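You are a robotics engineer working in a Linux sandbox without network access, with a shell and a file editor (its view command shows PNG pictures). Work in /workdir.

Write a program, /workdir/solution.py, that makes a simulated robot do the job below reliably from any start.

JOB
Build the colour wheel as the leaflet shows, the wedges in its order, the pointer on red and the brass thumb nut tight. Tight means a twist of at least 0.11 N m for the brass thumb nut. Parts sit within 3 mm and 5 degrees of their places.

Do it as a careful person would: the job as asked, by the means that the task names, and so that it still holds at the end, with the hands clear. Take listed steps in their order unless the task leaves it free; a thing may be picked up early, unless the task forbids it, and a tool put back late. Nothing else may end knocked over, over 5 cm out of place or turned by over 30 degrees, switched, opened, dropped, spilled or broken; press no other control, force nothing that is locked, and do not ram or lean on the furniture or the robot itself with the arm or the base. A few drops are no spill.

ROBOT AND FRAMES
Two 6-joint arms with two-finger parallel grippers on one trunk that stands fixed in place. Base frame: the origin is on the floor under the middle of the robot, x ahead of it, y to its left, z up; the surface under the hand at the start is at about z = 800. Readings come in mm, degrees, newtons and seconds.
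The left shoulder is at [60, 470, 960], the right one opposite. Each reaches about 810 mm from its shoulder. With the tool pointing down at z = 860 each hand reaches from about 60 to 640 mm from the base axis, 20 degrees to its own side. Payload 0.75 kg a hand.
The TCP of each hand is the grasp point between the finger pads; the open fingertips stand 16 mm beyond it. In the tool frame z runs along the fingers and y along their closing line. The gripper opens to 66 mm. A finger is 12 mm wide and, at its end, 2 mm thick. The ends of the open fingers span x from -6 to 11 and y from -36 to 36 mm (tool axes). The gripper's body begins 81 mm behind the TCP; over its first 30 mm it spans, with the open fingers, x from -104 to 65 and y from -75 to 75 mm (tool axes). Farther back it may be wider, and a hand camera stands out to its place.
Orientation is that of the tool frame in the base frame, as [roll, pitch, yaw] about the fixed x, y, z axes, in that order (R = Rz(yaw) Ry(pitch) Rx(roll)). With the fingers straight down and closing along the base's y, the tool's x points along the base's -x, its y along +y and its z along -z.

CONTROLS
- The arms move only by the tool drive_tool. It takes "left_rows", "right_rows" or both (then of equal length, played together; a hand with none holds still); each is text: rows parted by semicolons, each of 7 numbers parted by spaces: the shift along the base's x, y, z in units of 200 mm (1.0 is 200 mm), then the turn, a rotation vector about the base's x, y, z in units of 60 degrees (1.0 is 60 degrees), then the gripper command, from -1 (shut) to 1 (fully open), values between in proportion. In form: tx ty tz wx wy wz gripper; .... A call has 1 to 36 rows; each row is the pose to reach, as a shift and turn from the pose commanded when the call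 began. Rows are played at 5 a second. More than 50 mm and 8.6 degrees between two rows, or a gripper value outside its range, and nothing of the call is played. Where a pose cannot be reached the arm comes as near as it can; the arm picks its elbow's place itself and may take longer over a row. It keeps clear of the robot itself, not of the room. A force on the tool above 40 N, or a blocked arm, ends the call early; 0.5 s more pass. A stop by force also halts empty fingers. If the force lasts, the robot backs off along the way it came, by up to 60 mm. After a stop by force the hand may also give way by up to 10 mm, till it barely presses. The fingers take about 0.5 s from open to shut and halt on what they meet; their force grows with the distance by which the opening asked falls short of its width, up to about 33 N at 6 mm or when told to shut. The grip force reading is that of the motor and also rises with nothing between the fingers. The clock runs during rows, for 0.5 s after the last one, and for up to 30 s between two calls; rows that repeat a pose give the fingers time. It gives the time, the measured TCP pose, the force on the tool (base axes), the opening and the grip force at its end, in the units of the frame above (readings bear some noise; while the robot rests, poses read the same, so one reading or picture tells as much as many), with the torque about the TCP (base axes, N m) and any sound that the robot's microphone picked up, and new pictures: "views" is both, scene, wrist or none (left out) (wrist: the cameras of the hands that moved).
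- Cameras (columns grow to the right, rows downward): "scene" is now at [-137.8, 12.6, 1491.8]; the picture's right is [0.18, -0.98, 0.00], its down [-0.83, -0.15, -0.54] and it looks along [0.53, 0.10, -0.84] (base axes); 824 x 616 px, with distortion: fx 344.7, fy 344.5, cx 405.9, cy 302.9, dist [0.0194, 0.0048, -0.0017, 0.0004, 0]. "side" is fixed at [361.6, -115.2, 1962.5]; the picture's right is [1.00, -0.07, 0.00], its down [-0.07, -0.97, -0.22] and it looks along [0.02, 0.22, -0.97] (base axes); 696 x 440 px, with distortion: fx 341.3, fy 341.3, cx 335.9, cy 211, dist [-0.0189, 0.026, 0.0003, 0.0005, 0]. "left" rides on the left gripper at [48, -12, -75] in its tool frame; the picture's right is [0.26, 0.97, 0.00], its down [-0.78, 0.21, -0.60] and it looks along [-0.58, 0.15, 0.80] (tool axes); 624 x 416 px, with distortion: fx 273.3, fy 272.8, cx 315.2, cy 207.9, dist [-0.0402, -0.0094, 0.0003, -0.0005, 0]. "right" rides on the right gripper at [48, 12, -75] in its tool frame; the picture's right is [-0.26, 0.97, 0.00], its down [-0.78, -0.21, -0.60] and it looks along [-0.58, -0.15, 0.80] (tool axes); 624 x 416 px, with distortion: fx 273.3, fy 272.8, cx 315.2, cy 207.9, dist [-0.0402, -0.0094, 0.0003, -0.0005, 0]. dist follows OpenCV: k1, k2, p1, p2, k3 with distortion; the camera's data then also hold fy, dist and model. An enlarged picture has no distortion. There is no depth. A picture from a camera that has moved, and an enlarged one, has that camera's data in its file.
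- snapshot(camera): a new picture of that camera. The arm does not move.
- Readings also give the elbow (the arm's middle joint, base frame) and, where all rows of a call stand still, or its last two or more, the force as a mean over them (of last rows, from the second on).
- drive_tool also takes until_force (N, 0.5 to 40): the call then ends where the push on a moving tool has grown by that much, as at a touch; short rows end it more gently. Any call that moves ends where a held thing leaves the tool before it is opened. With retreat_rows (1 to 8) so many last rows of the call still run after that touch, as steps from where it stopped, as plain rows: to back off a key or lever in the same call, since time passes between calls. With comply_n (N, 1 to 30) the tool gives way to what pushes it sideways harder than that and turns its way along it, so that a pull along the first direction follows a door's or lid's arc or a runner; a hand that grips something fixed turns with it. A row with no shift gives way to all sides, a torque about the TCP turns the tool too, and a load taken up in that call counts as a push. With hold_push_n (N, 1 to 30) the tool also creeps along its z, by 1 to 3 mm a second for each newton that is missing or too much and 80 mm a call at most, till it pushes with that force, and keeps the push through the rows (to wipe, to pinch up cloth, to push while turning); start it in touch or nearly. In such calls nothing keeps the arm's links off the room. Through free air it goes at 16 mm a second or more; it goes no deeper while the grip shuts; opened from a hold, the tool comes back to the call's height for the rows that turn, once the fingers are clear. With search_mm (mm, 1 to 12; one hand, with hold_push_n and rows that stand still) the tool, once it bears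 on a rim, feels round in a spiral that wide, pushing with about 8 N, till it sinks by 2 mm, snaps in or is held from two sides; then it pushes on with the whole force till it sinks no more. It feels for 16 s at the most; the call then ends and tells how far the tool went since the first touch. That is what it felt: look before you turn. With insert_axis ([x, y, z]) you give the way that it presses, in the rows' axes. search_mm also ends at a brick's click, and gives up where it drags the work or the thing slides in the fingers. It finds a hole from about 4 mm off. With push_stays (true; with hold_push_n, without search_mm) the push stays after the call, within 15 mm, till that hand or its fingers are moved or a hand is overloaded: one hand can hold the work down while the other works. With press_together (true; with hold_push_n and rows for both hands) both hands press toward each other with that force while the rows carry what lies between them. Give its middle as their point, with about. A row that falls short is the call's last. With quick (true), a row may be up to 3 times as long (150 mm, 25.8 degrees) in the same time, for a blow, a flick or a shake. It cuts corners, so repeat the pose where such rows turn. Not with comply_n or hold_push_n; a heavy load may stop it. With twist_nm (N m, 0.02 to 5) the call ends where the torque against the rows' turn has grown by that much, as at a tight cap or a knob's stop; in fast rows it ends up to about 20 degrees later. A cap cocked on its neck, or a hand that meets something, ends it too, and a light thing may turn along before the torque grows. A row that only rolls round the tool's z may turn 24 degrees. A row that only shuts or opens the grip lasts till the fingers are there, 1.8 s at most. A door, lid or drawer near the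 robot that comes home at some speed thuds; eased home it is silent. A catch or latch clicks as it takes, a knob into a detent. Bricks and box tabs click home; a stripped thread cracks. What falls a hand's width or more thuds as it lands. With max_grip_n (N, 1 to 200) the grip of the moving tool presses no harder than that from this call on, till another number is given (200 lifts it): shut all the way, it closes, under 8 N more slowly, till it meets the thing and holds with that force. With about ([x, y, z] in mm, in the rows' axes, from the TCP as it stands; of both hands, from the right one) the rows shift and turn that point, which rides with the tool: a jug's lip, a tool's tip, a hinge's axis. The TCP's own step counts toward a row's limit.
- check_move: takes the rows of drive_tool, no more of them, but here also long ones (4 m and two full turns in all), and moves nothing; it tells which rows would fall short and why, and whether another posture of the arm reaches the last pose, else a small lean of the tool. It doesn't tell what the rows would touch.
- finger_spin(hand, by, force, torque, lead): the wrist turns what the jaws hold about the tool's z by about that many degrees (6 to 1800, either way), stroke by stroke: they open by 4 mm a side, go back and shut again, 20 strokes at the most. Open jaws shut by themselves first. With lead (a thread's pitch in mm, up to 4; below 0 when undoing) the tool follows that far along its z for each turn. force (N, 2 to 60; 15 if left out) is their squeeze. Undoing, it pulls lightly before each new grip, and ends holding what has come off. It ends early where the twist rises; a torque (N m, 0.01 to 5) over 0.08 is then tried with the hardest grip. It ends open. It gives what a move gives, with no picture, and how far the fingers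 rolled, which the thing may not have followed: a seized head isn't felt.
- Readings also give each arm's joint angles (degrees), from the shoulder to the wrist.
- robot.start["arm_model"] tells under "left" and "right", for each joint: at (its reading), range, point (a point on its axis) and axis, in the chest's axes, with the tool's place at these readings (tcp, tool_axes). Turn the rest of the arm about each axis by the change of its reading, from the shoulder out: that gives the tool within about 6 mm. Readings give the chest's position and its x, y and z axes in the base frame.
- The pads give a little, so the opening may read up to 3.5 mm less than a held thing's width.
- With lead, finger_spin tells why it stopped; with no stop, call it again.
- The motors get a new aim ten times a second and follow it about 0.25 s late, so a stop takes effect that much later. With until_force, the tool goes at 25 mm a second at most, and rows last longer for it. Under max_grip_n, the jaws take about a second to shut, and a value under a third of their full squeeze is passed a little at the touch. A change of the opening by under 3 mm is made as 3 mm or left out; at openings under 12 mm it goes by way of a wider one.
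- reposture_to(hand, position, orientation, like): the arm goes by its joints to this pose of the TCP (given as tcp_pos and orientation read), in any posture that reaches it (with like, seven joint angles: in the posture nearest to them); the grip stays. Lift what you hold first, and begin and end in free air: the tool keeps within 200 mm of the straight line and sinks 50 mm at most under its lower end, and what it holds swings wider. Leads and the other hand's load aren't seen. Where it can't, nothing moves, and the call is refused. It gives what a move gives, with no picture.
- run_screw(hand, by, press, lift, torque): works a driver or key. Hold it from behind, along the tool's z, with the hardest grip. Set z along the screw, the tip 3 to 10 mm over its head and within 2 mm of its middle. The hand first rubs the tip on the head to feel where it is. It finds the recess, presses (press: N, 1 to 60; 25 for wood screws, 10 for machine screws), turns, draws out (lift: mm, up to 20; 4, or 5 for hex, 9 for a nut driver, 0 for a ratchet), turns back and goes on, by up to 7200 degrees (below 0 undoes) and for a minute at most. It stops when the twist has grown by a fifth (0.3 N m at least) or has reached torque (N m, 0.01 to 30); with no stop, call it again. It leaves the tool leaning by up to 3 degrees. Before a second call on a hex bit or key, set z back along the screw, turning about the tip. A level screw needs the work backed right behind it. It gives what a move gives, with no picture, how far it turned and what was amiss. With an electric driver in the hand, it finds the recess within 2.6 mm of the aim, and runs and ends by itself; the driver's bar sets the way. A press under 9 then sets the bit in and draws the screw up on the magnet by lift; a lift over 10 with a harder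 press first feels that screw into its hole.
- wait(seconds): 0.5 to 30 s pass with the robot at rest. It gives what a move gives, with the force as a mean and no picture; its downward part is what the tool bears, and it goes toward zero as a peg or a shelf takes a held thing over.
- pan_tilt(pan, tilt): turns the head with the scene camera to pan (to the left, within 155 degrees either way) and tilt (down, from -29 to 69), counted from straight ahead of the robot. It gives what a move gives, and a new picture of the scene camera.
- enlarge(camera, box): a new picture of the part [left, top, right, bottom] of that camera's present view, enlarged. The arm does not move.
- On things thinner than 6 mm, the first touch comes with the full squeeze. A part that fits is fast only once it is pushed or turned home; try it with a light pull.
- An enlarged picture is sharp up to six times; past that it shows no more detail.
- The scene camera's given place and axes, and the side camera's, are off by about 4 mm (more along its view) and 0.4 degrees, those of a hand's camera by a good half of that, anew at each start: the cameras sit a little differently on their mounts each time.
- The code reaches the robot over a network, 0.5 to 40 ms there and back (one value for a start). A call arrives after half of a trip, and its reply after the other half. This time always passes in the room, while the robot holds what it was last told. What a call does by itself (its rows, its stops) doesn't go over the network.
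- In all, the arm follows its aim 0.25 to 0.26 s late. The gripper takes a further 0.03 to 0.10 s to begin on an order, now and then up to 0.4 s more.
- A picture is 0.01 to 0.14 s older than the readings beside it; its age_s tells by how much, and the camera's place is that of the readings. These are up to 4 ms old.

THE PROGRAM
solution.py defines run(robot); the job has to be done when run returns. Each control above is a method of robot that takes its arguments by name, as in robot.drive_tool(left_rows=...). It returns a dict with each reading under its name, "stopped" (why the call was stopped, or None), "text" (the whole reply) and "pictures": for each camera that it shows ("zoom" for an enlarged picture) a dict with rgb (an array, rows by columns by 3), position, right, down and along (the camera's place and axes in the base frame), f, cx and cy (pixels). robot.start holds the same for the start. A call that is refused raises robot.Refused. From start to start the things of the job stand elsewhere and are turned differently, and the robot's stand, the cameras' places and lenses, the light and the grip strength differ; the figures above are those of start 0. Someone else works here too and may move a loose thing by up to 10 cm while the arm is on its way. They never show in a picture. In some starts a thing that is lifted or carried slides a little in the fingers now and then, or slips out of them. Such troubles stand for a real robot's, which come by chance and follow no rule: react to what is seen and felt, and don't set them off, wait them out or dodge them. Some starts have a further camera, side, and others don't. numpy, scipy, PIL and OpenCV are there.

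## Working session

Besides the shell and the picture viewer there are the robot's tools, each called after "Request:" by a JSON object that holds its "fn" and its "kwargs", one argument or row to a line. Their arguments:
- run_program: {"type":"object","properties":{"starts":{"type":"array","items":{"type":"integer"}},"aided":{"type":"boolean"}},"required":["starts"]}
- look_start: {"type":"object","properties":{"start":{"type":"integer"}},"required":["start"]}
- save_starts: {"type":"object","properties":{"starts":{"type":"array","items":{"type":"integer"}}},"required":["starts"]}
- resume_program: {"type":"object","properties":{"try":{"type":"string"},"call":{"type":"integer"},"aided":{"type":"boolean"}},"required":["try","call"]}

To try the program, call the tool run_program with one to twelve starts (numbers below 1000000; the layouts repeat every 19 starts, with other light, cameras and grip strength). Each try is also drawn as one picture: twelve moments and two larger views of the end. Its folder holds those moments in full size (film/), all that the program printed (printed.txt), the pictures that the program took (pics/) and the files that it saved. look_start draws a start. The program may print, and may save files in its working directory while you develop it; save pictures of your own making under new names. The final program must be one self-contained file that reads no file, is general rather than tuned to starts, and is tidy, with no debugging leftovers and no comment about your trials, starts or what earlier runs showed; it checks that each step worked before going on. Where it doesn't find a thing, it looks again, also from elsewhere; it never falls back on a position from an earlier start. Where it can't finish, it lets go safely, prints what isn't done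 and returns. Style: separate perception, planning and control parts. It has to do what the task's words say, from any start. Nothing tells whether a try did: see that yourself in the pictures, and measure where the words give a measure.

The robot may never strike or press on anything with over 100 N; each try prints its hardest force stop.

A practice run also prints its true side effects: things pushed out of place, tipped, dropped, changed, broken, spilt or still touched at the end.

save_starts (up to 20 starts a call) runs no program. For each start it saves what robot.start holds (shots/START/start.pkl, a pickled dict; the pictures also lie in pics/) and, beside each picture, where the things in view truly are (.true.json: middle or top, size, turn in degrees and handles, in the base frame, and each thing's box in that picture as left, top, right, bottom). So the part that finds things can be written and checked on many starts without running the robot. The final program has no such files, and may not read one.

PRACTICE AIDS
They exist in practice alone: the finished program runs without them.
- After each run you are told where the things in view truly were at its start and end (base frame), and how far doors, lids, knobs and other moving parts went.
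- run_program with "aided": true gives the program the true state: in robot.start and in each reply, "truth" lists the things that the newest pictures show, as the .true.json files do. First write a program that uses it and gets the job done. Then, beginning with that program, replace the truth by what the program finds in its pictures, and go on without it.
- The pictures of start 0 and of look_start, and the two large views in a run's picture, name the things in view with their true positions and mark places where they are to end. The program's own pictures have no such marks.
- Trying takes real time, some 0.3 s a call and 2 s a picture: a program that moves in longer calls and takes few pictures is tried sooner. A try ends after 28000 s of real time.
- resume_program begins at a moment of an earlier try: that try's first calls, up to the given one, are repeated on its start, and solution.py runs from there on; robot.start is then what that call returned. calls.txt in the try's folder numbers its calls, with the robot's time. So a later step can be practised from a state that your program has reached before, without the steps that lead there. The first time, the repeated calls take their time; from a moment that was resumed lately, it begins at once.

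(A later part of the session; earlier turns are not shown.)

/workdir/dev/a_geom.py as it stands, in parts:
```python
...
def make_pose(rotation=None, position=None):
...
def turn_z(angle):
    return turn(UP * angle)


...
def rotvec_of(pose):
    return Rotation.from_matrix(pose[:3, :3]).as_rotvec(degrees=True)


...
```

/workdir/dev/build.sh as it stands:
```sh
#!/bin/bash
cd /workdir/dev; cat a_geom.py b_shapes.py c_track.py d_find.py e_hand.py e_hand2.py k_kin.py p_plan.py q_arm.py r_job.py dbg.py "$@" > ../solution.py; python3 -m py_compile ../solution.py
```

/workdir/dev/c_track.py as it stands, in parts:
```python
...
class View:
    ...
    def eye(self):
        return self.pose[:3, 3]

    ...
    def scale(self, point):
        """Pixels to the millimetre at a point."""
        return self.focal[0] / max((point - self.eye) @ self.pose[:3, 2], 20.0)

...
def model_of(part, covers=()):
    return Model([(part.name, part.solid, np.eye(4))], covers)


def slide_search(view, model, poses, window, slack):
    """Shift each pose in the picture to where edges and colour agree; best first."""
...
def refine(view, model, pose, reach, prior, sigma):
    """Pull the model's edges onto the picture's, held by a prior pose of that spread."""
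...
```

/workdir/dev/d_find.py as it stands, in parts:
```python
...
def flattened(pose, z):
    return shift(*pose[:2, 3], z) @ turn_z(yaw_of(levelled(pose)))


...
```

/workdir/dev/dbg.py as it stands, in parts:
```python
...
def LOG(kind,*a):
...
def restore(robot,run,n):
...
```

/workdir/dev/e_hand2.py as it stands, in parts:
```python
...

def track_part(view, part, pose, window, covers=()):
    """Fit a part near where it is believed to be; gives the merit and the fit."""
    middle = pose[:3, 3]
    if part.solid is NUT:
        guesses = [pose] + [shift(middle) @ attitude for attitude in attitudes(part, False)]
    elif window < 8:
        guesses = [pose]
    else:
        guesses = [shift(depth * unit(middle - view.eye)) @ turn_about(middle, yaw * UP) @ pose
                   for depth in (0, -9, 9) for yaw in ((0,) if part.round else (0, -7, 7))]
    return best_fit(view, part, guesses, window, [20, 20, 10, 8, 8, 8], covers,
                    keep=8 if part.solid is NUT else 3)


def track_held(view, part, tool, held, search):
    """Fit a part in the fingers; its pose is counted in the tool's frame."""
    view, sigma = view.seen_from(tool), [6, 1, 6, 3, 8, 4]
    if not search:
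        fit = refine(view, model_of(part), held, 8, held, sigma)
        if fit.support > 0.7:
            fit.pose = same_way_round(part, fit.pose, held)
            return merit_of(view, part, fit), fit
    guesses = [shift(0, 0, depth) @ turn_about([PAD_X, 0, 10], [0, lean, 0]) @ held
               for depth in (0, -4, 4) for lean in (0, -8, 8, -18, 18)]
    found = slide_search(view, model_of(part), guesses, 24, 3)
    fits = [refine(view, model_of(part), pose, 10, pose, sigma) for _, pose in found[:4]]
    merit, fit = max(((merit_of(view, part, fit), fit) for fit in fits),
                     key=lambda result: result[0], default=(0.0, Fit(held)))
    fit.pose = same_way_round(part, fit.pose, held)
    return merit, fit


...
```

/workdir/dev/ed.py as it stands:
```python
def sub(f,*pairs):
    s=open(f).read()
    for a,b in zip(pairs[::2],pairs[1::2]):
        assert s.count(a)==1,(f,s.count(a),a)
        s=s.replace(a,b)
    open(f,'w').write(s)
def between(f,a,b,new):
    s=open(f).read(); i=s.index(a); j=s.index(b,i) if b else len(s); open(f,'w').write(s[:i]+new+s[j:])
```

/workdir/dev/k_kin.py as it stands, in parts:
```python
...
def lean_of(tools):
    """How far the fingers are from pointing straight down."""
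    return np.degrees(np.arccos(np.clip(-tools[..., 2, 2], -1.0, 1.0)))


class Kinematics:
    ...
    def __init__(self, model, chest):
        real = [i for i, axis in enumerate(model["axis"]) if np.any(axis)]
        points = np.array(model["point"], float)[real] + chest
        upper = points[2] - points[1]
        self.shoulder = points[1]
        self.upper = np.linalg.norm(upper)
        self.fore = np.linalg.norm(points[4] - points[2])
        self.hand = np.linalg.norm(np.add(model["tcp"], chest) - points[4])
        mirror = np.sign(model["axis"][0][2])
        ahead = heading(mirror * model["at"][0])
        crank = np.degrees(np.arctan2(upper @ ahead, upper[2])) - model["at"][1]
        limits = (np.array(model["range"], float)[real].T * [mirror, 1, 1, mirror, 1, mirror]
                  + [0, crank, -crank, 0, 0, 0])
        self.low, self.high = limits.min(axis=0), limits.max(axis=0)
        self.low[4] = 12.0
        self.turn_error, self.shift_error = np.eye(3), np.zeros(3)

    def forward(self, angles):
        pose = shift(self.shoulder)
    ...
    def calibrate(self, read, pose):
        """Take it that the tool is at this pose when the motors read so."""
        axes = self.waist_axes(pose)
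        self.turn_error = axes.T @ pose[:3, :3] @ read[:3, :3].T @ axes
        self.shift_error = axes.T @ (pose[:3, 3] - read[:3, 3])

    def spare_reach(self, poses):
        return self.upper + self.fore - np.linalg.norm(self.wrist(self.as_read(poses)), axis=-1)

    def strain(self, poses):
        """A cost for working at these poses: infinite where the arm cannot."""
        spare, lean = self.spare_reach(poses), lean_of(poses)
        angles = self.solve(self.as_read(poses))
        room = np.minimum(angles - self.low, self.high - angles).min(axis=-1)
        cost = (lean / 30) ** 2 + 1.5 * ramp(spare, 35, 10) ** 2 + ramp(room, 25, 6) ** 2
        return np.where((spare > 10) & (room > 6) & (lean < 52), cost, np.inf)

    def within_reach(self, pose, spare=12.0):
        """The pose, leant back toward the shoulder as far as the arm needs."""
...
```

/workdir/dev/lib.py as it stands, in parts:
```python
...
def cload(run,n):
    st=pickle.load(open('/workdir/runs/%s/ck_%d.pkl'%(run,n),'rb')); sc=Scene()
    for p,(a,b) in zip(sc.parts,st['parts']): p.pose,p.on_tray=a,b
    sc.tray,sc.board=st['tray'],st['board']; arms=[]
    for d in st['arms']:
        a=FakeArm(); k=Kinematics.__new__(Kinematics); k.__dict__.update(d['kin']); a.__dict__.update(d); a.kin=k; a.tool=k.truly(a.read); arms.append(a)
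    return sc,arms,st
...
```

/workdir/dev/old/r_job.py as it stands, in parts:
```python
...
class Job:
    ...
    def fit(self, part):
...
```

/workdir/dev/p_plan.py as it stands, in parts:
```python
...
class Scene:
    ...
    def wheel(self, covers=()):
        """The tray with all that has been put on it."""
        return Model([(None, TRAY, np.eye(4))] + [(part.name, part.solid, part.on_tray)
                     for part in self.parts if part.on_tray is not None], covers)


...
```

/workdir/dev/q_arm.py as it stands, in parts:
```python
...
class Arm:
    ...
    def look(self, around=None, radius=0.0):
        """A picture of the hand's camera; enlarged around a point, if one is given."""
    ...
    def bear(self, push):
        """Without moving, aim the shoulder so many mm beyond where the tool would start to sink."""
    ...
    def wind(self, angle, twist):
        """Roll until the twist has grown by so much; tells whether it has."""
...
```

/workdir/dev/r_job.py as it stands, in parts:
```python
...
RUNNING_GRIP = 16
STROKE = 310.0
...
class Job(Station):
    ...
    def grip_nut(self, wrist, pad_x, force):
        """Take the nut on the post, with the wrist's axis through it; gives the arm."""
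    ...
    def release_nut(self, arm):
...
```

```bash
cd /workdir/runs/018_start16; python3 ../../dev/mont.py /workdir/v/m.png 2 624 d124_tray.jpg d132_tray.jpg d134_tray.jpg d135_seat_nut.jpg d138_tray.jpg d139_seat_nut.jpg; cat ../../dev/mont.py
```

```text
import sys,cv2,numpy as np
out=sys.argv[1]; cols=int(sys.argv[2]); w=int(sys.argv[3]); ims=[]
for f in sys.argv[4:]:
    im=cv2.imread(f)
    if im is None: print('missing',f); continue
    im=cv2.resize(im,(w,int(im.shape[0]*w/im.shape[1])),interpolation=cv2.INTER_AREA); cv2.putText(im,f.split('/')[-1][:-4],(4,16),0,.5,(0,255,255),1); ims.append(im)
h=max(i.shape[0] for i in ims); ims=[np.pad(i,((0,h-i.shape[0]),(0,0),(0,0))) for i in ims]
while len(ims)%cols: ims.append(ims[0]*0)
cv2.imwrite(out,np.vstack([np.hstack(ims[i:i+cols]) for i in range(0,len(ims),cols)]))
```

View /workdir/v/m.png

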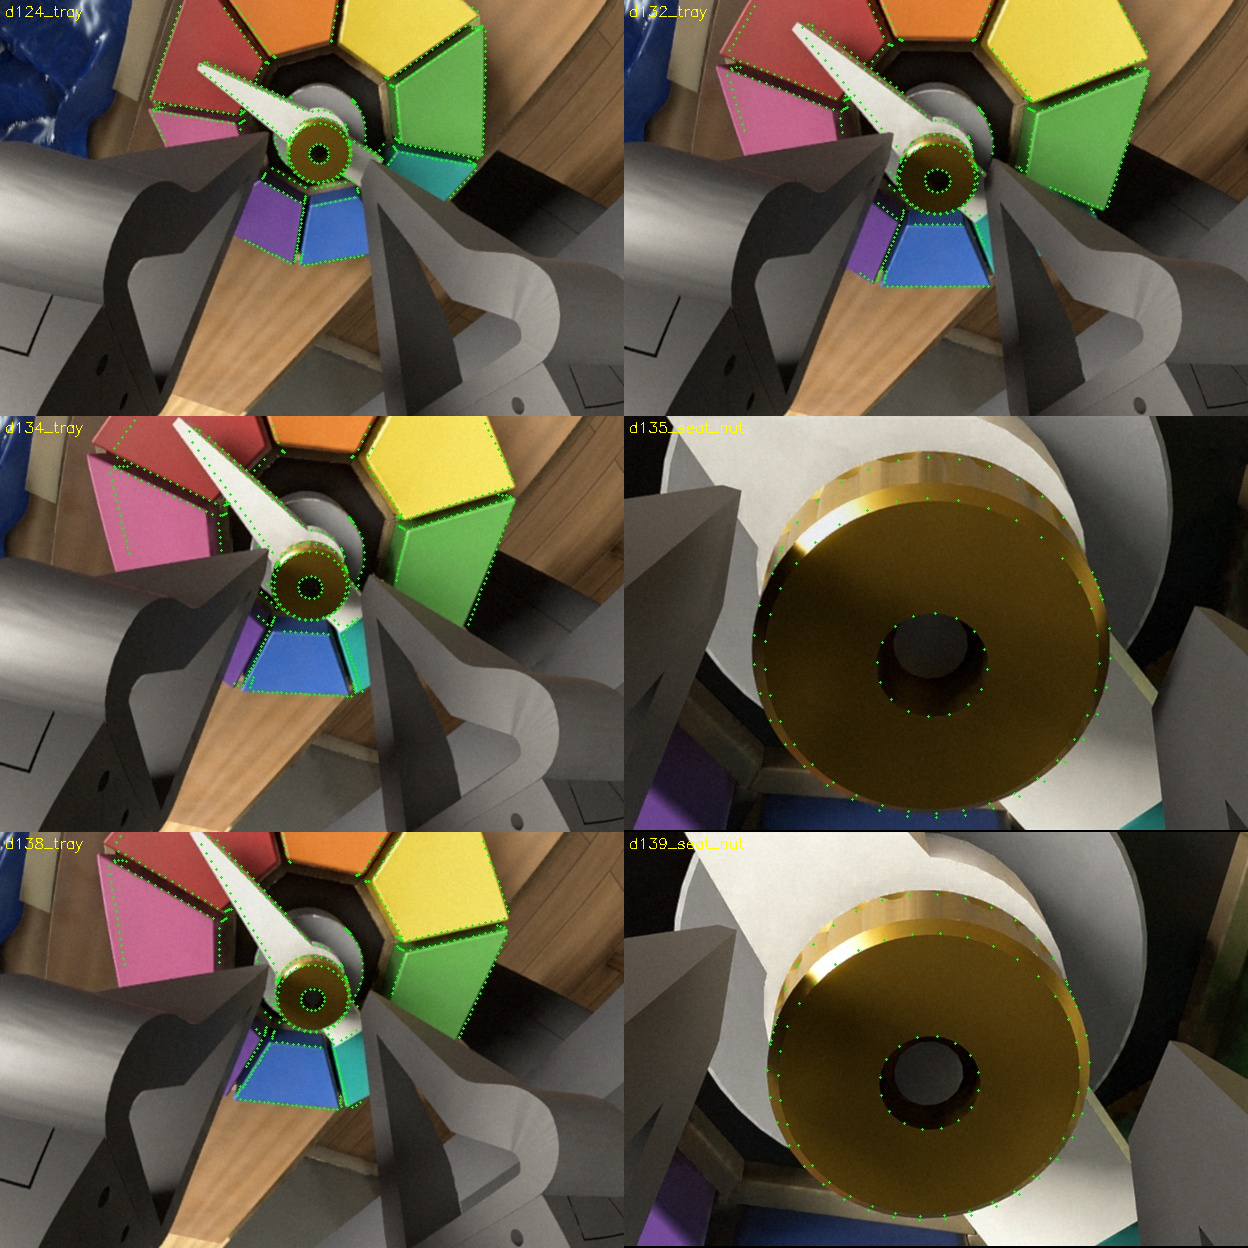

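```bash
cd /workdir/dev; cat > t23.py <<'E'
exec(open('/workdir/dev/lib.py').read())
import re
for run in sorted(glob.glob('/workdir/runs/015_*')+glob.glob('/workdir/runs/018_*')):
    r=os.path.basename(run); cks=sorted(int(f.split('_')[-1][:-4]) for f in glob.glob(run+'/ck_*.pkl'))
    S=[];T=[]
    for n in cks[1:]:
        sc,arms,st=cload(r,n)
        if sc.parts[-1].on_tray is not None: break
        S.append([a.kin.shift_error for a in arms]); T.append([rotvec_of(make_pose(a.kin.turn_error)) for a in arms])
    S=np.array(S);T=np.array(T)
    print(r,'first',S[0].round(0).tolist(),'max',np.linalg.norm(S,axis=2).max(0).round(),'turn',np.linalg.norm(T[0],axis=1).round(1),np.linalg.norm(T,axis=2).max(0).round(1))
    L=open(run+'/log.txt').read().split('\n'); out=[]
    for i,l in enumerate(L):
        if 'nut end' in l:
            m=[x for x in L[i+1:i+3] if ' tray ' in x]
            if m:
                v=re.findall(r'\[([^\]]*)\]',m[0]); d=np.array(v[0].split(),float); w=np.array(v[1].split(),float)
                out.append('L%s %.0f/%.1f'%(re.search(r'lean (\d+)',l).group(1),np.linalg.norm(d[:2]),w[2]))
    print('    ',*out)
E
python3 t23.py
```

```text
015_start0 first [[-3.0, 5.0, 1.0], [4.0, 4.0, 3.0]] max [8. 9.] turn [2.2 2.1] [3.  2.4]
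     L0 0/0.6 L0 2/-0.3 L0 0/1.3 L0 2/-0.0 L0 1/-0.6 L0 1/0.2 L0 0/-1.5
015_start17 first [[0.0, -9.0, 0.0], [-3.0, 0.0, 2.0]] max [9. 4.] turn [4.1 1.8] [4.9 2.5]
     L1 0/0.4 L1 2/-3.2 L0 0/-0.1 L0 2/-1.0 L0 1/0.2 L0 2/-1.0 L0 3/-0.2 L0 1/0.3
015_start2 first [[-4.0, -5.0, 7.0], [-9.0, -1.0, 0.0]] max [9. 9.] turn [5.3 1.5] [6.1 2.2]
     L1 3/-1.1 L0 2/-0.4 L1 2/-1.9 L0 0/0.0 L0 1/0.1 L0 2/0.2 L0 3/-0.3
015_start4 first [[3.0, 3.0, 0.0], [-1.0, -7.0, 2.0]] max [10. 15.] turn [0.8 4. ] [1.  4.1]
    
015_start6 first [[5.0, 1.0, 0.0], [-8.0, -8.0, 2.0]] max [11. 15.] turn [1.2 4.4] [2.1 5. ]
     L0 1/0.6 L0 0/-1.9 L1 2/0.2 L0 0/0.9 L0 2/-1.3 L0 1/1.2 L0 2/-3.8
015_start7 first [[3.0, 5.0, 2.0], [-2.0, -8.0, 2.0]] max [ 9. 13.] turn [2.5 1.6] [2.8 2.4]
     L0 1/1.4 L0 0/-0.3 L0 1/0.0 L0 0/-0.1 L0 0/0.6 L0 1/-0.3 L0 2/-0.7
018_start1 first [[4.0, -15.0, 2.0], [-2.0, 5.0, 1.0]] max [16.  7.] turn [7.  2.6] [7.  3.4]
     L0 1/0.1 L1 3/-5.2 L0 0/0.2 L1 7/-7.0 L0 1/0.2 L0 1/-0.1 L0 2/-0.4
018_start12 first [[28.0, -42.0, 3.0], [-40.0, -27.0, 0.0]] max [52. 50.] turn [5.3 7.6] [5.6 8.4]
     L10 3/-4.2 L10 4/-4.1 L10 1/-0.2 L9 3/-4.9 L9 6/-3.5 L8 6/-4.7 L7 4/-3.2
018_start13 first [[39.0, -38.0, -1.0], [-42.0, -37.0, 3.0]] max [54. 56.] turn [3.4 2.8] [4.1 2.8]
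    
018_start16 first [[-8.0, 2.0, 3.0], [-1.0, 5.0, 0.0]] max [14.  5.] turn [3.  1.5] [4.8 1.7]
     L7 3/-2.2 L6 3/-5.7 L6 3/-1.9 L6 6/-3.6 L5 8/-4.1 L7 2/-4.7 L6 2/-0.4
018_start23 first [[2.0, 9.0, -0.0], [4.0, -6.0, 2.0]] max [16. 13.] turn [1.  4.4] [1.7 4.8]
     L16 3/0.9 L15 0/-0.3 L15 3/0.6 L14 3/0.1 L14 1/0.7 L13 2/-3.2 L13 3/-5.3 L13 6/-3.4
018_start38 first [[-2.0, 6.0, 2.0], [4.0, 3.0, 4.0]] max [8. 8.] turn [1.7 2.4] [2.3 2.4]
     L0 1/0.5 L0 1/0.2 L0 2/-0.5 L1 4/-3.4 L0 1/-0.8 L0 2/-0.9 L0 4/-2.0 L0 3/-0.7
```

```bash
cd /workdir/runs/018_start23; cut -c1-150 log.txt | grep -v -e '^survey' -e neighbour | awk '/plan green/{c=1} c' | awk '/plan teal/{c=1} !c' | head -60; echo ....; cut -c1-150 log.txt | grep -v -e '^survey' -e neighbour | awk '/plan hub/{c=1} c' | head -110
```

```text
== plan green right 1.4 take lean 1 gap 65 seat
37 part green 0.93/0.93 [ 479.4 -186.8  815.9] tilt 2.6 [ 0.2 -8.2 -0.8] [-2.9 -1.4 -1. ]
38 part green 0.87/0.87 [ 480.1 -185.2  816.2] tilt 1.7 [0.7 1.6 0.3] [ 2.8 -1.2  0.1]
   at [-0.1  0.9  0.6] [-0.2 -0.1 -0. ] F [4.2, 1.8, 4.3]
   shut 45.8 47.0 33.2
39 held 0.91/0.91 64 [ 3.1 -0.7 14.5] [-0.5 -0.7 -0.1] [-0.4 -2.6 -0.3] gap 45.8
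CHECKPOINT 134 place t 258.0 cpu 15
== plan green right 1.3  seat
40 held 0.94/0.94 71 [ 3.3 -0.6 14.3] [ 0.2  0.1 -0.1] [-0.8  2.4 -0.2] gap 45.8
41 tray r 0.85 196 [ 2.4 -7.  -4.7] [-2.5 -0.5 -1.8] t 261.9
   at [-0.2 -0.2  0.7] [ 0.2  0.3 -0.2] F [-4.0, -5.0, -5.9]
42 held 0.94/0.94 71 [ 3.4 -0.5 14.3] [ 0.1  0.1 -0. ] [-0.1  0.1  0.1] gap 45.8
43 tray r 0.83 163 [ 0.5 -0.7  0. ] [-0.3 -0.1  0.1] t 267.0
   at [-0.6 -0.6 -1.8] [-0.1  0.4  0.1] F [-1.2, -1.1, -5.2]
   at [-0.7 -0.7  2.8] [-0.   0.2  0.3] F [3.0, 1.7, 6.8]
   at [0.4 0.4 3.8] [ 0.2 -0.2 -0.2] F [-18.1, -19.0, -2.7]
   at [1.1 0.7 6.6] [ 0.5 -0.6 -0.2] F [17.5, 17.8, 0.8]
44 tray r 0.78 263 [-0.5  1.1  0.3] [0.5 0.3 0.2] t 279.7
45 SEAT green 0.95/0.95 off 4.9 [-2.7  0.4  6.1] [-0.6  2.6 -0.6]
CHECKPOINT 149 <lambda> t 279.7 cpu 16
== plan green right 1.9 take lean 5 gap 65 seat
46 part green 0.94/0.94 [477.7 -74.8 840.3] tilt 2.6 [-0.6 -0.6  1.9] [-1.1 -1.9 -0.5]
47 part green 0.93/0.93 [478.2 -74.7 840.5] tilt 2.5 [0.5 0.1 0.2] [-0.6  0.3  0.4]
   at [-1.8 -2.2 -3.2] [-1.1  0.7  0.2] F [-1.7, -2.9, -4.3]
   shut 45.8 47.0 33.0
48 held 0.90/0.90 66 [ 4.3 -0.6 13.9] [ 0.3 -0.6 -1.1] [ 0.4 -1.6 -0.9] gap 45.8
CHECKPOINT 159 place t 292.5 cpu 17
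== plan green right 1.8  seat
49 held 0.94/0.94 69 [ 4.3 -0.5 13.7] [ 0.1  0.1 -0.2] [ 0.6 -0.2  0.1] gap 45.8
50 tray r 0.85 171 [ 0.1 -1.2 -1.4] [-0.5 -0.  -0.3] t 294.5
   at [0.3 0.4 0.2] [ 0.4  0.1 -0. ] F [-17.9, -17.4, -2.9]
51 held 0.90/0.90 66 [ 4.3 -0.7 13.7] [-0.  -0.1  0. ] [ 0.7 -0.2  0.2] gap 45.8
52 tray r 0.85 144 [ 0.1  0.2 -0.2] [0.3 0.1 0.4] t 299.2
   at [0.7 0.2 1.8] [ 0.1 -0.   0. ] F [-5.2, -3.6, 1.7]
   at [ 0.9 -0.1  2.7] [ 0.2 -0.2  0. ] F [16.8, 16.3, 11.5]
   at [-0.8 -1.2  0.4] [-0.1  0.2 -0.1] F [-21.8, -22.5, -0.7]
   at [0.5 0.2 4. ] [-0.1 -0.1 -0.1] F [17.6, 16.0, 1.1]
53 tray r 0.84 251 [0.9 1.2 0.3] [ 0.2 -0.1 -0.4] t 314.1
54 SEAT green 0.93/0.93 off 1.2 [-0.7  0.2  0.4] [-2.2  1.1 -0.2]
CHECKPOINT 176 <lambda> t 314.1 cpu 17
....
== plan hub left 2.4 take lean 30 gap 66 seat
108 part hub 0.96/0.96 [626.5 365.4 823. ] tilt 1.7 [-7.   3.7  4.1] [-2.  -1.1 -0. ]
== plan hub left 2.3 take lean 30 gap 66 seat
109 part hub 0.87/0.87 [628.  362.6 824.9] tilt 2.4 [ 1.5 -2.7  1.9] [ 2.   3.4 -0. ]
== plan hub left 2.2 take lean 28 gap 66 seat
110 part hub 0.91/0.91 [626.3 366.1 822.9] tilt 0.8 [-1.7  3.4 -2. ] [-0.3 -1.6  0. ]
111 part hub 0.92/0.92 [626.6 365.2 823.3] tilt 1.4 [ 0.3 -0.9  0.4] [0.5 0.2 0. ]
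   at [-1.2 -0.1 -0.8] [0.  0.2 0.1] F [-13.2, 1.6, 2.1]
   shut 48.8 50.0 32.9
112 held 0.97/0.97 39 [ 3.2  0.2 13.5] [ 1.9  0.2 -0.6] [-0.1 -1.1 -0.1] gap 48.8
CHECKPOINT 338 place t 631.4 cpu 28
== plan hub left 1.3  seat
113 tray l 0.77 182 [-4.2  1.4 -0. ] [1.7 1.3 0.7] t 639.0
114 held 0.92/0.92 37 [ 3.2  0.2 13.3] [ 0.  -0.1 -0.2] [0.  0.5 0. ] gap 48.8
115 tray l 0.78 188 [-2.6  0.8 -0.7] [ 0.1 -0.9 -0.3] t 646.9
   at [-0.4 -0.2  0.7] [0.  0.1 0.1] F [12.2, -12.2, -1.8]
116 held 0.93/0.93 38 [ 3.2  0.2 13.3] [ 0. -0.  0.] [-0.  -0.2 -0. ] gap 48.8
117 tray l 0.86 200 [-0.2 -0.2  0.1] [-0.  -0.1 -0. ] t 648.6
   at [-0.1 -0.1  0.2] [0.2 0.3 0.1] F [19.7, -19.9, -0.1]
   at [ 0.8 -0.5 -2. ] [0.3 0.1 0.3] F [3.8, -2.9, 4.5]
   at [ 0.5 -0.5 -1.6] [-0.1 -0.3 -0. ] F [6.1, -7.3, 3.4]
   at [ 1.5 -1.5 20.2] [-1.  -1.2  0.1] F [-3.0, 5.3, 18.3]
TROUBLE the hub did not go all the way down
CHECKPOINT 348 recover t 656.6 cpu 29
118 held 0.99/0.99 39 [ 2.   0.2 11.2] [-1.2 -0.  -2.1] [-0.4 -6.7 -0.2] gap 48.4
119 wheel 0.80 534 [526.  -23.9 817.3] yaw -0.5
board [522.6 -28.  802.7] 0.20828327942876249 0.768957849461719
CHECKPOINT 356 place t 665.4 cpu 34
== plan hub left 1.6  seat
120 tray l 0.87 188 [ 2.1 -0.6 -0.3] [0.6 1.2 0.2] t 677.2
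121 held 0.16/0.43 17 [-2.3 -2.4  9.7] [-4.3 -2.5 -1.5] [-0.1  2.2 -0.1] gap 48.1
TROUBLE the hub has slid in the fingers
CHECKPOINT 360 recover t 685.1 cpu 35
122 held 0.53/0.53 31 [-0.7 -5.1 10.4] [-2.7 -5.2 -0.8] [ -0.7 -16.8  -0.3] gap 48.1
123 wheel 0.81 541 [526.3 -23.9 817. ] yaw -0.5
board [522.6 -28.  802.7] 0.2089600298576593 0.7624091644909556
CHECKPOINT 368 place t 693.9 cpu 41
== plan hub left 6.6  spot [442.1  91.7 829. ] tilt 15
CHECKPOINT 373 inspect t 714.6 cpu 41
124 wheel 0.81 539 [526.2 -23.9 817. ] yaw -0.5
125 SEAT red 0.89/0.94 off 0.6 [ 0.   0.3 -0.1] [ 0.3  0.6 -0.1]
126 SEAT orange 0.72/0.96 off 0.4 [0.1 0.1 0. ] [0.6 0.7 0.3]
127 SEAT yellow 1.00/1.00 off 0.5 [ 0.  -0.4  0.4] [ 0.8  0.1 -0.1]
128 SEAT green 0.99/0.99 off 0.8 [-0.2  0.7 -0.9] [ 0.8 -1.1 -0.4]
129 SEAT teal 0.96/0.96 off 0.6 [ 0.6 -0.1  0.3] [-0.  -0.7  0.2]
130 SEAT blue 0.98/0.98 off 0.8 [-0.2 -0.4 -0.7] [-0.8 -1.2  0.6]
131 SEAT purple 1.00/1.00 off 0.4 [-0.   0.2  0.2] [-0.4 -0.1  0.3]
132 SEAT pink 0.84/0.97 off 0.8 [-0.2 -0.5  0.2] [-0.6  0.6 -0.1]
CHECKPOINT 376 <lambda> t 721.9 cpu 42
== plan hub left 2.6 take lean 30 gap 66 seat
133 part hub 0.91/0.91 [448.2  83.2 824.2] tilt 1.6 [ 6.1 -8.5  1.2] [  -0.3   -2.5 -180. ]
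134 part hub 1.00/1.00 [447.7  84.  823.7] tilt 2.0 [-0.5  0.8 -0.5] [  0.5   5.6 179.9]
   at [ 0.3  0.1 -0.5] [ 0.2  0.3 -0.3] F [-7.5, 9.7, 3.4]
   shut 48.1 50.0 33.5
135 held 0.99/0.99 37 [ 0.6  0.5 13.9] [-0.7  0.5 -0.2] [-0.6 -1.2 -0.4] gap 48.1
CHECKPOINT 384 place t 739.2 cpu 43
== plan hub left 1.5  seat
136 held 0.92/0.92 35 [ 0.6  0.3 13.9] [ 0.  -0.2 -0.1] [0.  1.5 0. ] gap 48.1
137 tray l 0.83 203 [-2.6  1.  -1.1] [-0.5 -1.1 -0.2] t 751.3
   at [-0.5 -0.2 -1.4] [-0.1  0.  -0.4] F [14.6, -13.8, -1.0]
138 held 0.96/0.96 36 [ 0.6  0.2 13.7] [ 0.  -0.1 -0.2] [ 0.2 -0.4  0.1] gap 48.1
139 tray l 0.79 190 [-0.1  0.1  0.1] [-0.1 -0.2 -0. ] t 755.6
   at [-0.2  0.5  1.1] [ 0.1 -0.   0.1] F [-4.2, 4.4, -6.5]
   at [0.6 0.4 0.4] [0.2 0.1 0.2] F [4.3, -4.5, 4.2]
   at [ 1.6 -0.7  7.4] [-0.4 -0.3 -0. ] F [4.5, -4.6, 10.6]
   at [-0.4 -0.4  2.5] [-0.4 -0.2  0. ] F [1.3, -0.7, 3.1]
   at [ 1.4 -0.9 20.2] [-0.7 -0.7  0. ] F [-8.2, 10.8, 18.4]
TROUBLE the hub did not go all the way down
CHECKPOINT 397 recover t 766.9 cpu 43
140 held 0.96/0.96 36 [ 0.4  0.2 12.7] [-0.2 -0.  -1. ] [ 0.1 -4.9  0.1] gap 48.1
141 wheel 0.80 531 [525.1 -21.9 816.8] yaw -0.8
board [522.8 -28.1 802.6] 0.2380038496579301 0.7751925770785393
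CHECKPOINT 405 place t 775.7 cpu 49
== plan hub left 1.5  seat
142 held 0.92/0.92 34 [-0.2  0.3 14.2] [-0.6  0.1  1.5] [0.4 0.4 0.3] gap 48.1
143 tray l 0.81 211 [-0.9 -1.6  0.7] [-0.5 -0.1 -0.4] t 791.0
   at [-1.   0.  -1.7] [ 0.3  0.4 -0.3] F [-0.1, -0.5, 2.4]
144 held 0.98/0.98 37 [-0.1  0.2 14.1] [ 0.  -0.1 -0.2] [ 0.4 -0.6  0.3] gap 48.1
145 tray l 0.80 200 [-0.  -0.1 -0.2] [-0.   0.1 -0.1] t 792.6
   at [-0.2  0.6 -0.3] [ 0.1 -0.1  0. ] F [9.5, -12.8, -1.8]
   at [ 0.3  0.4 -1.4] [ 0.   0.  -0.1] F [2.5, -3.4, 4.6]
   at [ 1.5 -0.5  7.8] [-0.2 -0.5 -0. ] F [1.1, -2.4, 10.0]
   at [0.1 0.  0.4] [-0.5 -0.3  0.1] F [-3.8, 5.9, 2.6]
   at [ 1.5 -1.4 16.7] [-1.  -1.2  0.1] F [-11.8, 13.9, 14.0]
TROUBLE the hub did not go all the way down
CHECKPOINT 417 recover t 804.7 cpu 49
146 held 0.93/0.93 51 [-0.6  0.5 13.8] [-0.5  0.3 -0.3] [-0.3 -5.4 -0.3] gap 48.1
147 wheel 0.78 519 [525.5 -23.1 816.9] yaw -0.2
board [522.8 -28.1 802.6] 0.2345219979467358 0.7793035254844629
CHECKPOINT 426 place t 816.0 cpu 54
== plan hub left 1.9  seat
148 held 0.98/0.98 53 [-1.   0.3 15. ] [-0.4 -0.2  1.2] [0.5 1.2 0.5] gap 48.1
149 tray l 0.76 191 [-0.7 -0.2  0.1] [-0.4 -0.6  0.1] t 831.1
   at [ 0.1  0.7 -1.3] [ 0.4 -0.2 -0.3] F [11.1, -14.7, -2.3]
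150 held 0.97/0.97 53 [-1.   0.3 15. ] [-0.  0.  0.] [ 0.1 -0.   0.1] gap 48.1
151 tray l 0.75 204 [ 0.3 -0.1  0.2] [-0.1  0.2 -0. ] t 835.7
   at [ 0.3 -0.4  0.8] [ 0.   0.  -0.1] F [-0.6, -0.3, 0.9]
   at [-0.   0.4  2.9] [-0.1 -0.2 -0.1] F [1.3, -3.1, 4.0]
   at [0.6 0.3 1.5] [ 0.  0. -0.] F [-0.1, 0.9, 3.9]
   at [ 0.3 -0.6  4.6] [-0.3 -0.5 -0.2] F [0.4, -0.4, 3.9]
152 tray l 0.74 290 [0.3 0.2 0.2] [ 0.1  1.1 -0.5] t 851.6
153 SEAT hub 1.00/1.00 off 0.4 [-0.5  0.1  2.3] [-0.6 -0.9  0.2]
CHECKPOINT 442 <lambda> t 851.6 cpu 56
== plan pointer right 8.7 take lean 32 gap 42 spot [ 444.1 -348.5  829.5] tilt 15
154 part pointer 0.17/0.24 [ 631.9 -384.3  818.8] tilt 27.5 [  4.4 -15.9  -2.3] [-0.4 -0.7  6.9]
155 sighting pointer 0.90 [ 629.1 -332.4  809.9] 30
== plan pointer right 7.7 take lean 28 gap 48 spot [ 524.3 -388.1  822.8] tilt 15
156 part pointer 0.89/0.89 [ 630.9 -333.3  810.4] tilt 27.6 [ 1.8 -0.9  0.5] [-0.4 -2.1 -1.3]
157 part pointer 0.88/0.88 [ 631.3 -331.5  809.5] tilt 27.5 [ 0.4  1.8 -0.9] [0.9 0.  0.3]
   at [ 0.9 -9.  13.5] [ 0.1  0.5 -1. ] F [-21.8, -1.5, 3.2]
```

```bash
cd /workdir/runs/018_start23; cut -c1-150 log.txt | grep -v -e '^survey' -e neighbour | awk '/^157 part pointer/{c=1} c' | awk '/tighten/{c=1} !c' | head -130
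```

```text
157 part pointer 0.88/0.88 [ 631.3 -331.5  809.5] tilt 27.5 [ 0.4  1.8 -0.9] [0.9 0.  0.3]
   at [ 0.9 -9.  13.5] [ 0.1  0.5 -1. ] F [-21.8, -1.5, 3.2]
   shut 0.0 30.0 25.5
TROUBLE the fingers missed the pointer
CHECKPOINT 456 recover t 886.7 cpu 60
158 wheel 0.78 550 [525.4 -23.1 816.8] yaw -0.2
board [522.7 -28.1 802.6] 0.23020390508992128 0.7847638540064507
CHECKPOINT 464 <lambda> t 895.3 cpu 66
== plan pointer right 8.8 take lean 33 gap 42 spot [ 583.8 -287.9  829.5] tilt 15
159 part pointer 0.19/0.25 [ 632.1 -383.4  817.1] tilt 25.0 [  4.4 -15.4  -3.9] [ 0.8 -2.9  6.5]
160 sighting pointer 0.78 [ 628.7 -331.6  808.1] 31
== plan pointer right 10.9 take lean 29 gap 48 spot [ 523.9 -308.1  822.8] tilt 15
161 part pointer 0.87/0.87 [ 631.3 -331.   810. ] tilt 31.6 [2.6 0.6 1.9] [-0.6  0.5  0.2]
162 part pointer 0.88/0.88 [ 632.6 -329.4  810.8] tilt 30.3 [1.3 1.5 0.8] [ 0.1 -1.4  0.2]
   at [ 0.2 -4.1 11.5] [ 0.1  0.  -1. ] F [9.8, -1.0, 8.6]
   shut 0.0 30.0 25.6
TROUBLE the fingers missed the pointer
CHECKPOINT 476 recover t 922.6 cpu 69
163 wheel 0.78 552 [525.4 -23.1 816.8] yaw -0.2
board [522.7 -28.2 802.6] 0.24288165058309558 0.7858992035703217
CHECKPOINT 484 <lambda> t 932.2 cpu 75
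== plan pointer right 8.9 take lean 33 gap 42 spot [ 443.9 -308.5  829.5] tilt 15
164 part pointer 0.23/0.28 [ 630.4 -337.1  818.8] tilt 31.4 [ 2.8 30.8 -2.2] [-3.5  3.1 -7.9]
165 sighting pointer 0.82 [ 628.1 -332.   807.2] 29
== plan pointer right 12.1 take lean 29 gap 42 spot [ 443.7 -268.5  822.6] tilt 15
166 part pointer 0.89/0.89 [ 631.2 -334.1  810.2] tilt 27.8 [ 3.1 -2.1  3. ] [-2.2 -1.6 -0. ]
167 part pointer 0.89/0.89 [ 631.9 -332.6  809.9] tilt 27.8 [ 0.7  1.5 -0.3] [-0.  -0.   0.1]
   at [ 1.1 -4.6 10.7] [ 0.1 -0.5 -0.5] F [12.1, -0.1, 9.3]
   shut 0.0 30.0 26.0
TROUBLE the fingers missed the pointer
CHECKPOINT 496 recover t 964.2 cpu 78
168 wheel 0.78 550 [525.4 -23.1 816.9] yaw -0.2
board [522.7 -28.1 802.6] 0.21806921024397322 0.779691997080538
CHECKPOINT 504 <lambda> t 972.8 cpu 84
== plan pointer right 8.7 take lean 36 gap 36 spot [ 503.7 -288.2  822.6] tilt 15
169 part pointer 0.85/0.85 [ 631.8 -330.9  809. ] tilt 21.4 [ -1.2 -13.6  -9.4] [-2.2  1.8  1.4]
170 part pointer 0.90/0.90 [ 632.8 -330.7  808.8] tilt 21.8 [ 1.1  0.2 -0.2] [ 0.1  0.4 -0.3]
   at [ 0.7 -5.5  7.3] [-0.1  0.  -0.5] F [-4.8, -1.2, 5.1]
   shut 16.6 18.0 32.7
171 held 0.52/0.52 41 [22.4 -0.8  7.3] [-2.  -0.8  9. ] [-1.   9.6  1.5] gap 16.6
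CHECKPOINT 514 place t 995.4 cpu 85
== plan pointer right 5.5  spot [ 443.8 -328.4  822.7] tilt 15
CHECKPOINT 519 <lambda> t 1006.0 cpu 86
== plan pointer right 1.8 take lean 25 gap 36 seat
172 part pointer 0.85/0.85 [ 456.2 -324.3  819.3] tilt 3.7 [12.3  4.1  5.3] [-3.5 -1.3 -0.9]
173 part pointer 0.80/0.80 [ 455.1 -324.5  818.8] tilt 7.0 [-1.  -0.2 -0.5] [-2.8  4.3 -0. ]
   at [ 0.6 -0.2  1.6] [-0.4 -0.8  0. ] F [-4.6, -2.1, 5.0]
   shut 16.8 18.0 33.0
174 held 0.81/0.81 46 [23.7 -0.5 24.1] [ 0.5 -0.5  0.5] [-0.3 -1.2  0.2] gap 16.8
CHECKPOINT 529 place t 1020.3 cpu 87
== plan pointer right 1.0  seat
175 tray r 0.67 208 [-3.5 -5.  -0.8] [-1.7  0.2 -0.3] t 1024.6
176 held 0.82/0.82 48 [23.7 -0.3 23.4] [-0.1  0.2 -0.8] [-0.9 -0.9 -0.7] gap 16.8
177 tray r 0.83 225 [-0.8  5.6  2.9] [ 3.5 -1.   1.4] t 1031.7
   at [ 0.4 -0.1 -0.3] [ 0.  -0.4 -0.1] F [2.7, 4.8, 4.2]
178 held 0.85/0.85 51 [23.7 -0.3 23.5] [ 0.  -0.   0.1] [-0.2  0.  -0.1] gap 16.8
179 tray r 0.84 225 [-1.2  1.4 -0.3] [0.4 0.1 0.5] t 1036.2
   at [-0.4 -0.5 -0.4] [-0.3 -0.3 -0. ] F [-0.4, -1.0, 2.7]
   at [-0.8  0.2 -0.7] [-0.3  0.1 -0.1] F [3.1, 4.9, 4.4]
   at [-0.3  0.7  1.7] [-0.1 -0.2  0. ] F [3.2, 7.0, 8.1]
   at [-0.3  0.9  2. ] [-0.  -0.4  0.1] F [4.3, 7.8, 9.4]
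180 tray r 0.75 293 [ 0.3 -0.1 -0.2] [ 0.1  0.1 -0.3] t 1048.4
181 SEAT pointer 0.86/0.86 off 2.3 [-0.4  0.3  2.8] [-1.1 -0.8  0.4]
CHECKPOINT 545 <lambda> t 1048.4 cpu 90
== plan nut left 6.8 take lean 14 gap 46 spot [442.3  71.6 820. ] tilt 0
182 part nut 0.86/0.86 [651.  276.5 815.8] tilt 3.6 [5.5 8.9 1. ] [0.5 0.6 0. ]
183 part nut 0.83/0.83 [651.  276.1 815.2] tilt 3.5 [-0.  -0.4 -0.6] [ 0.2  0.1 -0. ]
   at [ 0.2 -0.9  2.1] [-0.2 -0.2  0.2] F [-8.1, 2.1, 2.8]
   shut 26.9 28.0 33.2
184 held 0.81/0.84 53 [ 3.8  0.5 11.1] [1.4 0.5 1.5] [ 0.4  0.5 -0.1] gap 26.9
CHECKPOINT 555 place t 1072.2 cpu 91
== plan nut left 5.9  spot [442.3  71.6 820. ] tilt 0
CHECKPOINT 560 <lambda> t 1083.6 cpu 92
== plan nut right 4.8 take lean 25 gap 40 seat
185 part nut 0.86/0.86 [439.3  69.4 820.7] tilt 1.2 [-3.1 -2.2  0.7] [-1.2  0.  15. ]
186 part nut 0.77/0.77 [439.2  70.  820.6] tilt 1.0 [-0.1  0.6 -0.1] [ 0.1  0.3 15. ]
   at [-0.4 -0.  -2.3] [-0.2  0.3 -0.1] F [7.1, 14.0, 4.1]
   shut 26.4 28.0 33.4
187 held 0.10/0.30 19 [ 4.1 -0.  13.3] [ 1.4 -0.   2.7] [-0.6 -0.3  0.3] gap 26.0
TROUBLE the nut is not in the fingers as it should be
CHECKPOINT 571 recover t 1106.8 cpu 94
188 held 0.13/0.31 20 [ 3.9 -0.2 13.9] [ 1.2 -0.2  3.4] [-0.2  0.1  0.1] gap 26.0
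189 wheel 0.77 592 [525.  -23.1 817.2] yaw -0.2
board [522.6 -28.1 802.6] 0.2324633802500542 0.7932968885229473
CHECKPOINT 584 <lambda> t 1126.8 cpu 96
== plan nut right 3.6 take lean 25 gap 46 seat
190 part nut 0.85/0.85 [ 471.4 -198.5  814.3] tilt 4.4 [  3.1 -13.1  -6.8] [-4.3  1.2 -0. ]
== plan nut right 3.4 take lean 21 gap 46 seat
191 part nut 0.86/0.86 [ 470.4 -194.3  815.1] tilt 3.0 [-1.   4.2  0.7] [ 1.8  0.9 -0. ]
192 part nut 0.76/0.76 [ 470.7 -192.8  815.5] tilt 3.0 [0.3 1.5 0.4] [0.1 0.1 0.1]
   at [-0.2 -0.6  0.3] [ 0.1 -0.1  0.1] F [-8.9, -5.4, 3.5]
   shut 26.9 28.0 32.9
193 held 0.87/0.87 60 [ 1.6 -0.  10.2] [-1.1 -0.  -0.4] [-0.5  0.3  0.2] gap 26.9
CHECKPOINT 595 place t 1151.6 cpu 99
== plan nut right 2.9  seat
194 held 0.88/0.88 60 [ 1.4 -0.1 10.6] [-0.2 -0.1  0.4] [-0.  -0.1  0. ] gap 26.9
195 tray r 0.68 272 [-3.5 -6.3 -7.5] [-2.4  1.2 -0.7] t 1155.0
   at [-0.3  0.   1. ] [-0.  -0.1  0.2] F [-3.9, -4.0, 0.7]
196 held 0.79/0.79 54 [ 1.6 -0.1 10.3] [ 0.2  0.  -0.3] [ 0.1  0.2 -0.1] gap 26.9
197 tray r 0.63 221 [ 0.  -0.3  0.9] [-0.3 -0.2 -0. ] t 1158.1
   at [ 0.2 -0.  -0.2] [0.1 0.  0.1] F [6.1, 6.4, 3.2]
   at [-0.3  0.1  3.9] [0.4 0.1 0. ] F [14.8, 9.4, 13.6]
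```

```bash
cd /workdir/runs/018_start23; ls pics | tail -3; python3 ../../dev/mont.py /workdir/v/m.png 2 624 d156_pointer.jpg d157_pointer.jpg d170_pointer.jpg d171_held_pointer.jpg d187_held_nut.jpg d188_held_nut.jpg;  cut -c1-150 log.txt | grep -v -e '^survey' -e neighbour | awk '/^197 tray/{c=1} c' | head -24
```

```text
811_scene.png
812_zoom.json
812_zoom.png
197 tray r 0.63 221 [ 0.  -0.3  0.9] [-0.3 -0.2 -0. ] t 1158.1
   at [ 0.2 -0.  -0.2] [0.1 0.  0.1] F [6.1, 6.4, 3.2]
   at [-0.3  0.1  3.9] [0.4 0.1 0. ] F [14.8, 9.4, 13.6]
CHECKPOINT 607 tighten t 1169.8 cpu 101
198 tray r 0.62 307 [1.5 1.9 3.3] [ 1.2 -0.9 -0.1] t 1179.4
199 SEAT nut 0.82/0.82 off 0.1 [ 0.2 -0.2 10. ] [-0.2 -0.1  0.2]
   at [-0.   0.  -0.9] [-0.   0.2 -0. ] F [0.1, 1.1, 3.9]
   nut start q6 -155 lean 16.3 Tw 0.02 Fz -1.3 gap 27.8 [522.2 -26.2 893.4]
   nut end q6 155 lean 16.1 Tw -0.09 Fz -0.4 gap 27.0 [521.7 -27.2 889. ]
200 tray r 0.62 286 [-2.1 -1.6 -0.3] [-0.   0.1  0.9] t 1198.9
201 SEAT nut 0.84/0.84 off 0.1 [-0.   0.1  9.1] [-0.1 -0.3  0.2]
   at [ 0.7  0.3 -0.1] [-0.  -0.1  0.1] F [-13.9, -14.3, -2.5]
   nut start q6 -155 lean 15.9 Tw 0.02 Fz -2.7 gap 27.8 [522.9 -25.7 893.7]
   nut end q6 154 lean 15.9 Tw -0.03 Fz 2.2 gap 27.4 [523.3 -26.  892.6]
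202 tray r 0.63 293 [-0.  0. -0.] [ 0.1  0.2 -0.3] t 1216.2
203 SEAT nut 0.85/0.85 off 0.1 [-0.3 -0.1  8.3] [-0.1 -0.4  0.2]
   at [-1.5 -1.1  2.9] [0.1 0.1 0.5] F [7.9, 8.3, -2.2]
   nut start q6 -155 lean 16.6 Tw 0.03 Fz 6.5 gap 27.3 [520.7 -27.  897.8]
   STOP 641 drive_tool stopped in row 5 (right hand): the held thing left the tool; the commanded pose is now the measured one
TROUBLE the right arm stopped early: stopped in row 5 (right hand): the held thing left the tool; the commanded pose is now the measured one
CHECKPOINT 641 recover t 1228.7 cpu 105
204 wheel 0.69 579 [524.2 -24.5 815.8] yaw -0.4
board [522.6 -28.2 802.7] 0.2308049683745351 0.7991100223673577
CHECKPOINT 651 tighten t 1240.2 cpu 106
```

View /workdir/v/m.png

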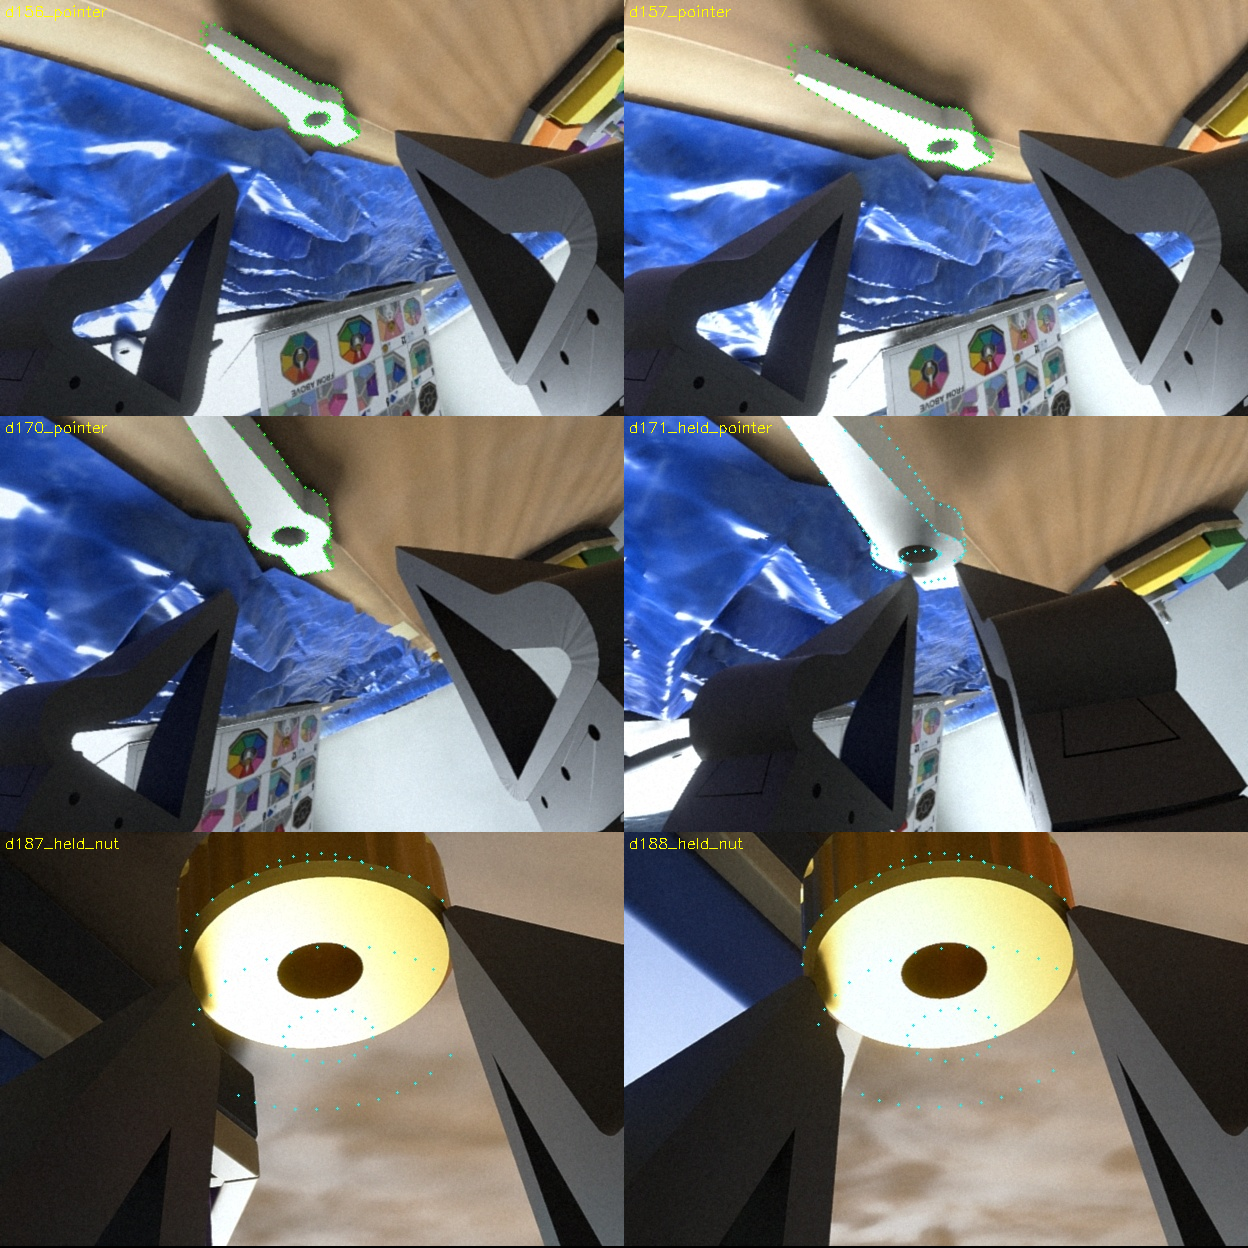

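```bash
cd /workdir/dev; mkdir -p old/v18; cp *.py old/v18/; python3 - <<'E'
exec(open('ed.py').read())
# calibration: confirmed state
sub('k_kin.py','''        self.turn_error, self.shift_error = np.eye(3), np.zeros(3)

''','''        self.turn_error, self.shift_error = self.confirmed = np.eye(3), np.zeros(3)

''','''        self.shift_error = axes.T @ (pose[:3, 3] - read[:3, 3])
''','''        self.shift_error = axes.T @ (pose[:3, 3] - read[:3, 3])

    def is_plausible(self):
        """Whether the error is still of the size that the arm itself can have."""
        turn_error, shift_error = self.confirmed
        return (np.linalg.norm(self.shift_error - shift_error) < 24
                and np.linalg.norm(rotvec_of(self.turn_error @ turn_error.T)) < 10)

    def confirm(self):
        self.confirmed = self.turn_error, self.shift_error

    def revert(self):
        self.turn_error, self.shift_error = self.confirmed
''')
sub('e_hand2.py','''def track_part(view, part, pose, window, covers=()):''','''def follow_tray(view, scene):
    """Fit the tray after it may have been dragged a little on the board."""
    model, sigma = scene.wheel(), [20, 20, 1.0, 0.5, 0.5, 6]
    guesses = [scene.tray @ turn_z(yaw) for yaw in range(-9, 5, 2)]
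    found = slide_search(view, model, guesses, int(14 * view.scale(scene.tray[:3, 3])), 3)
    return max((refine(view, model, pose, 10, scene.tray, sigma)
                for pose in [scene.tray] + [pose for _, pose in found[:3]]), key=lambda fit: fit.support)


def track_part(view, part, pose, window, covers=()):''',
'''    found = slide_search(view, model_of(part), guesses, 24, 3)
''','''    found = slide_search(view, model_of(part), guesses, int(9 * view.scale(held[:3, 3])), 3)
''')
E
cat > x8.py <<'E'
def run(robot):
    global RUNNING_GRIP
    job=restore(robot,RUN,CALL); RUNNING_GRIP=GRIP
    for a in job.arms: a.kin.confirm()
    last=job.scene.tray
    for k in range(5):
        arm=job.grip_nut(-155,0.8,RUNNING_GRIP)
        arm.bear(-1.0-0.35*lean_of(arm.tool))
        LOG("nut",arm,"start"); r=arm.wind(STROKE,0.09); LOG("nut",arm,"end")
        job.release_nut(arm)
        v=arm.look(); f=follow_tray(v,job.scene); LOG("tray",job,arm,v,f,[]); job.scene.tray=flattened(f.pose,824.)
    print(''.join(l for l in open('log.txt') if 'at [' not in l))
E
(cat x8.py; echo "RUN='018_start16'; CALL=359; GRIP=7") > /tmp/x.py; ./build.sh /tmp/x.py
```

```text
(no output)
```

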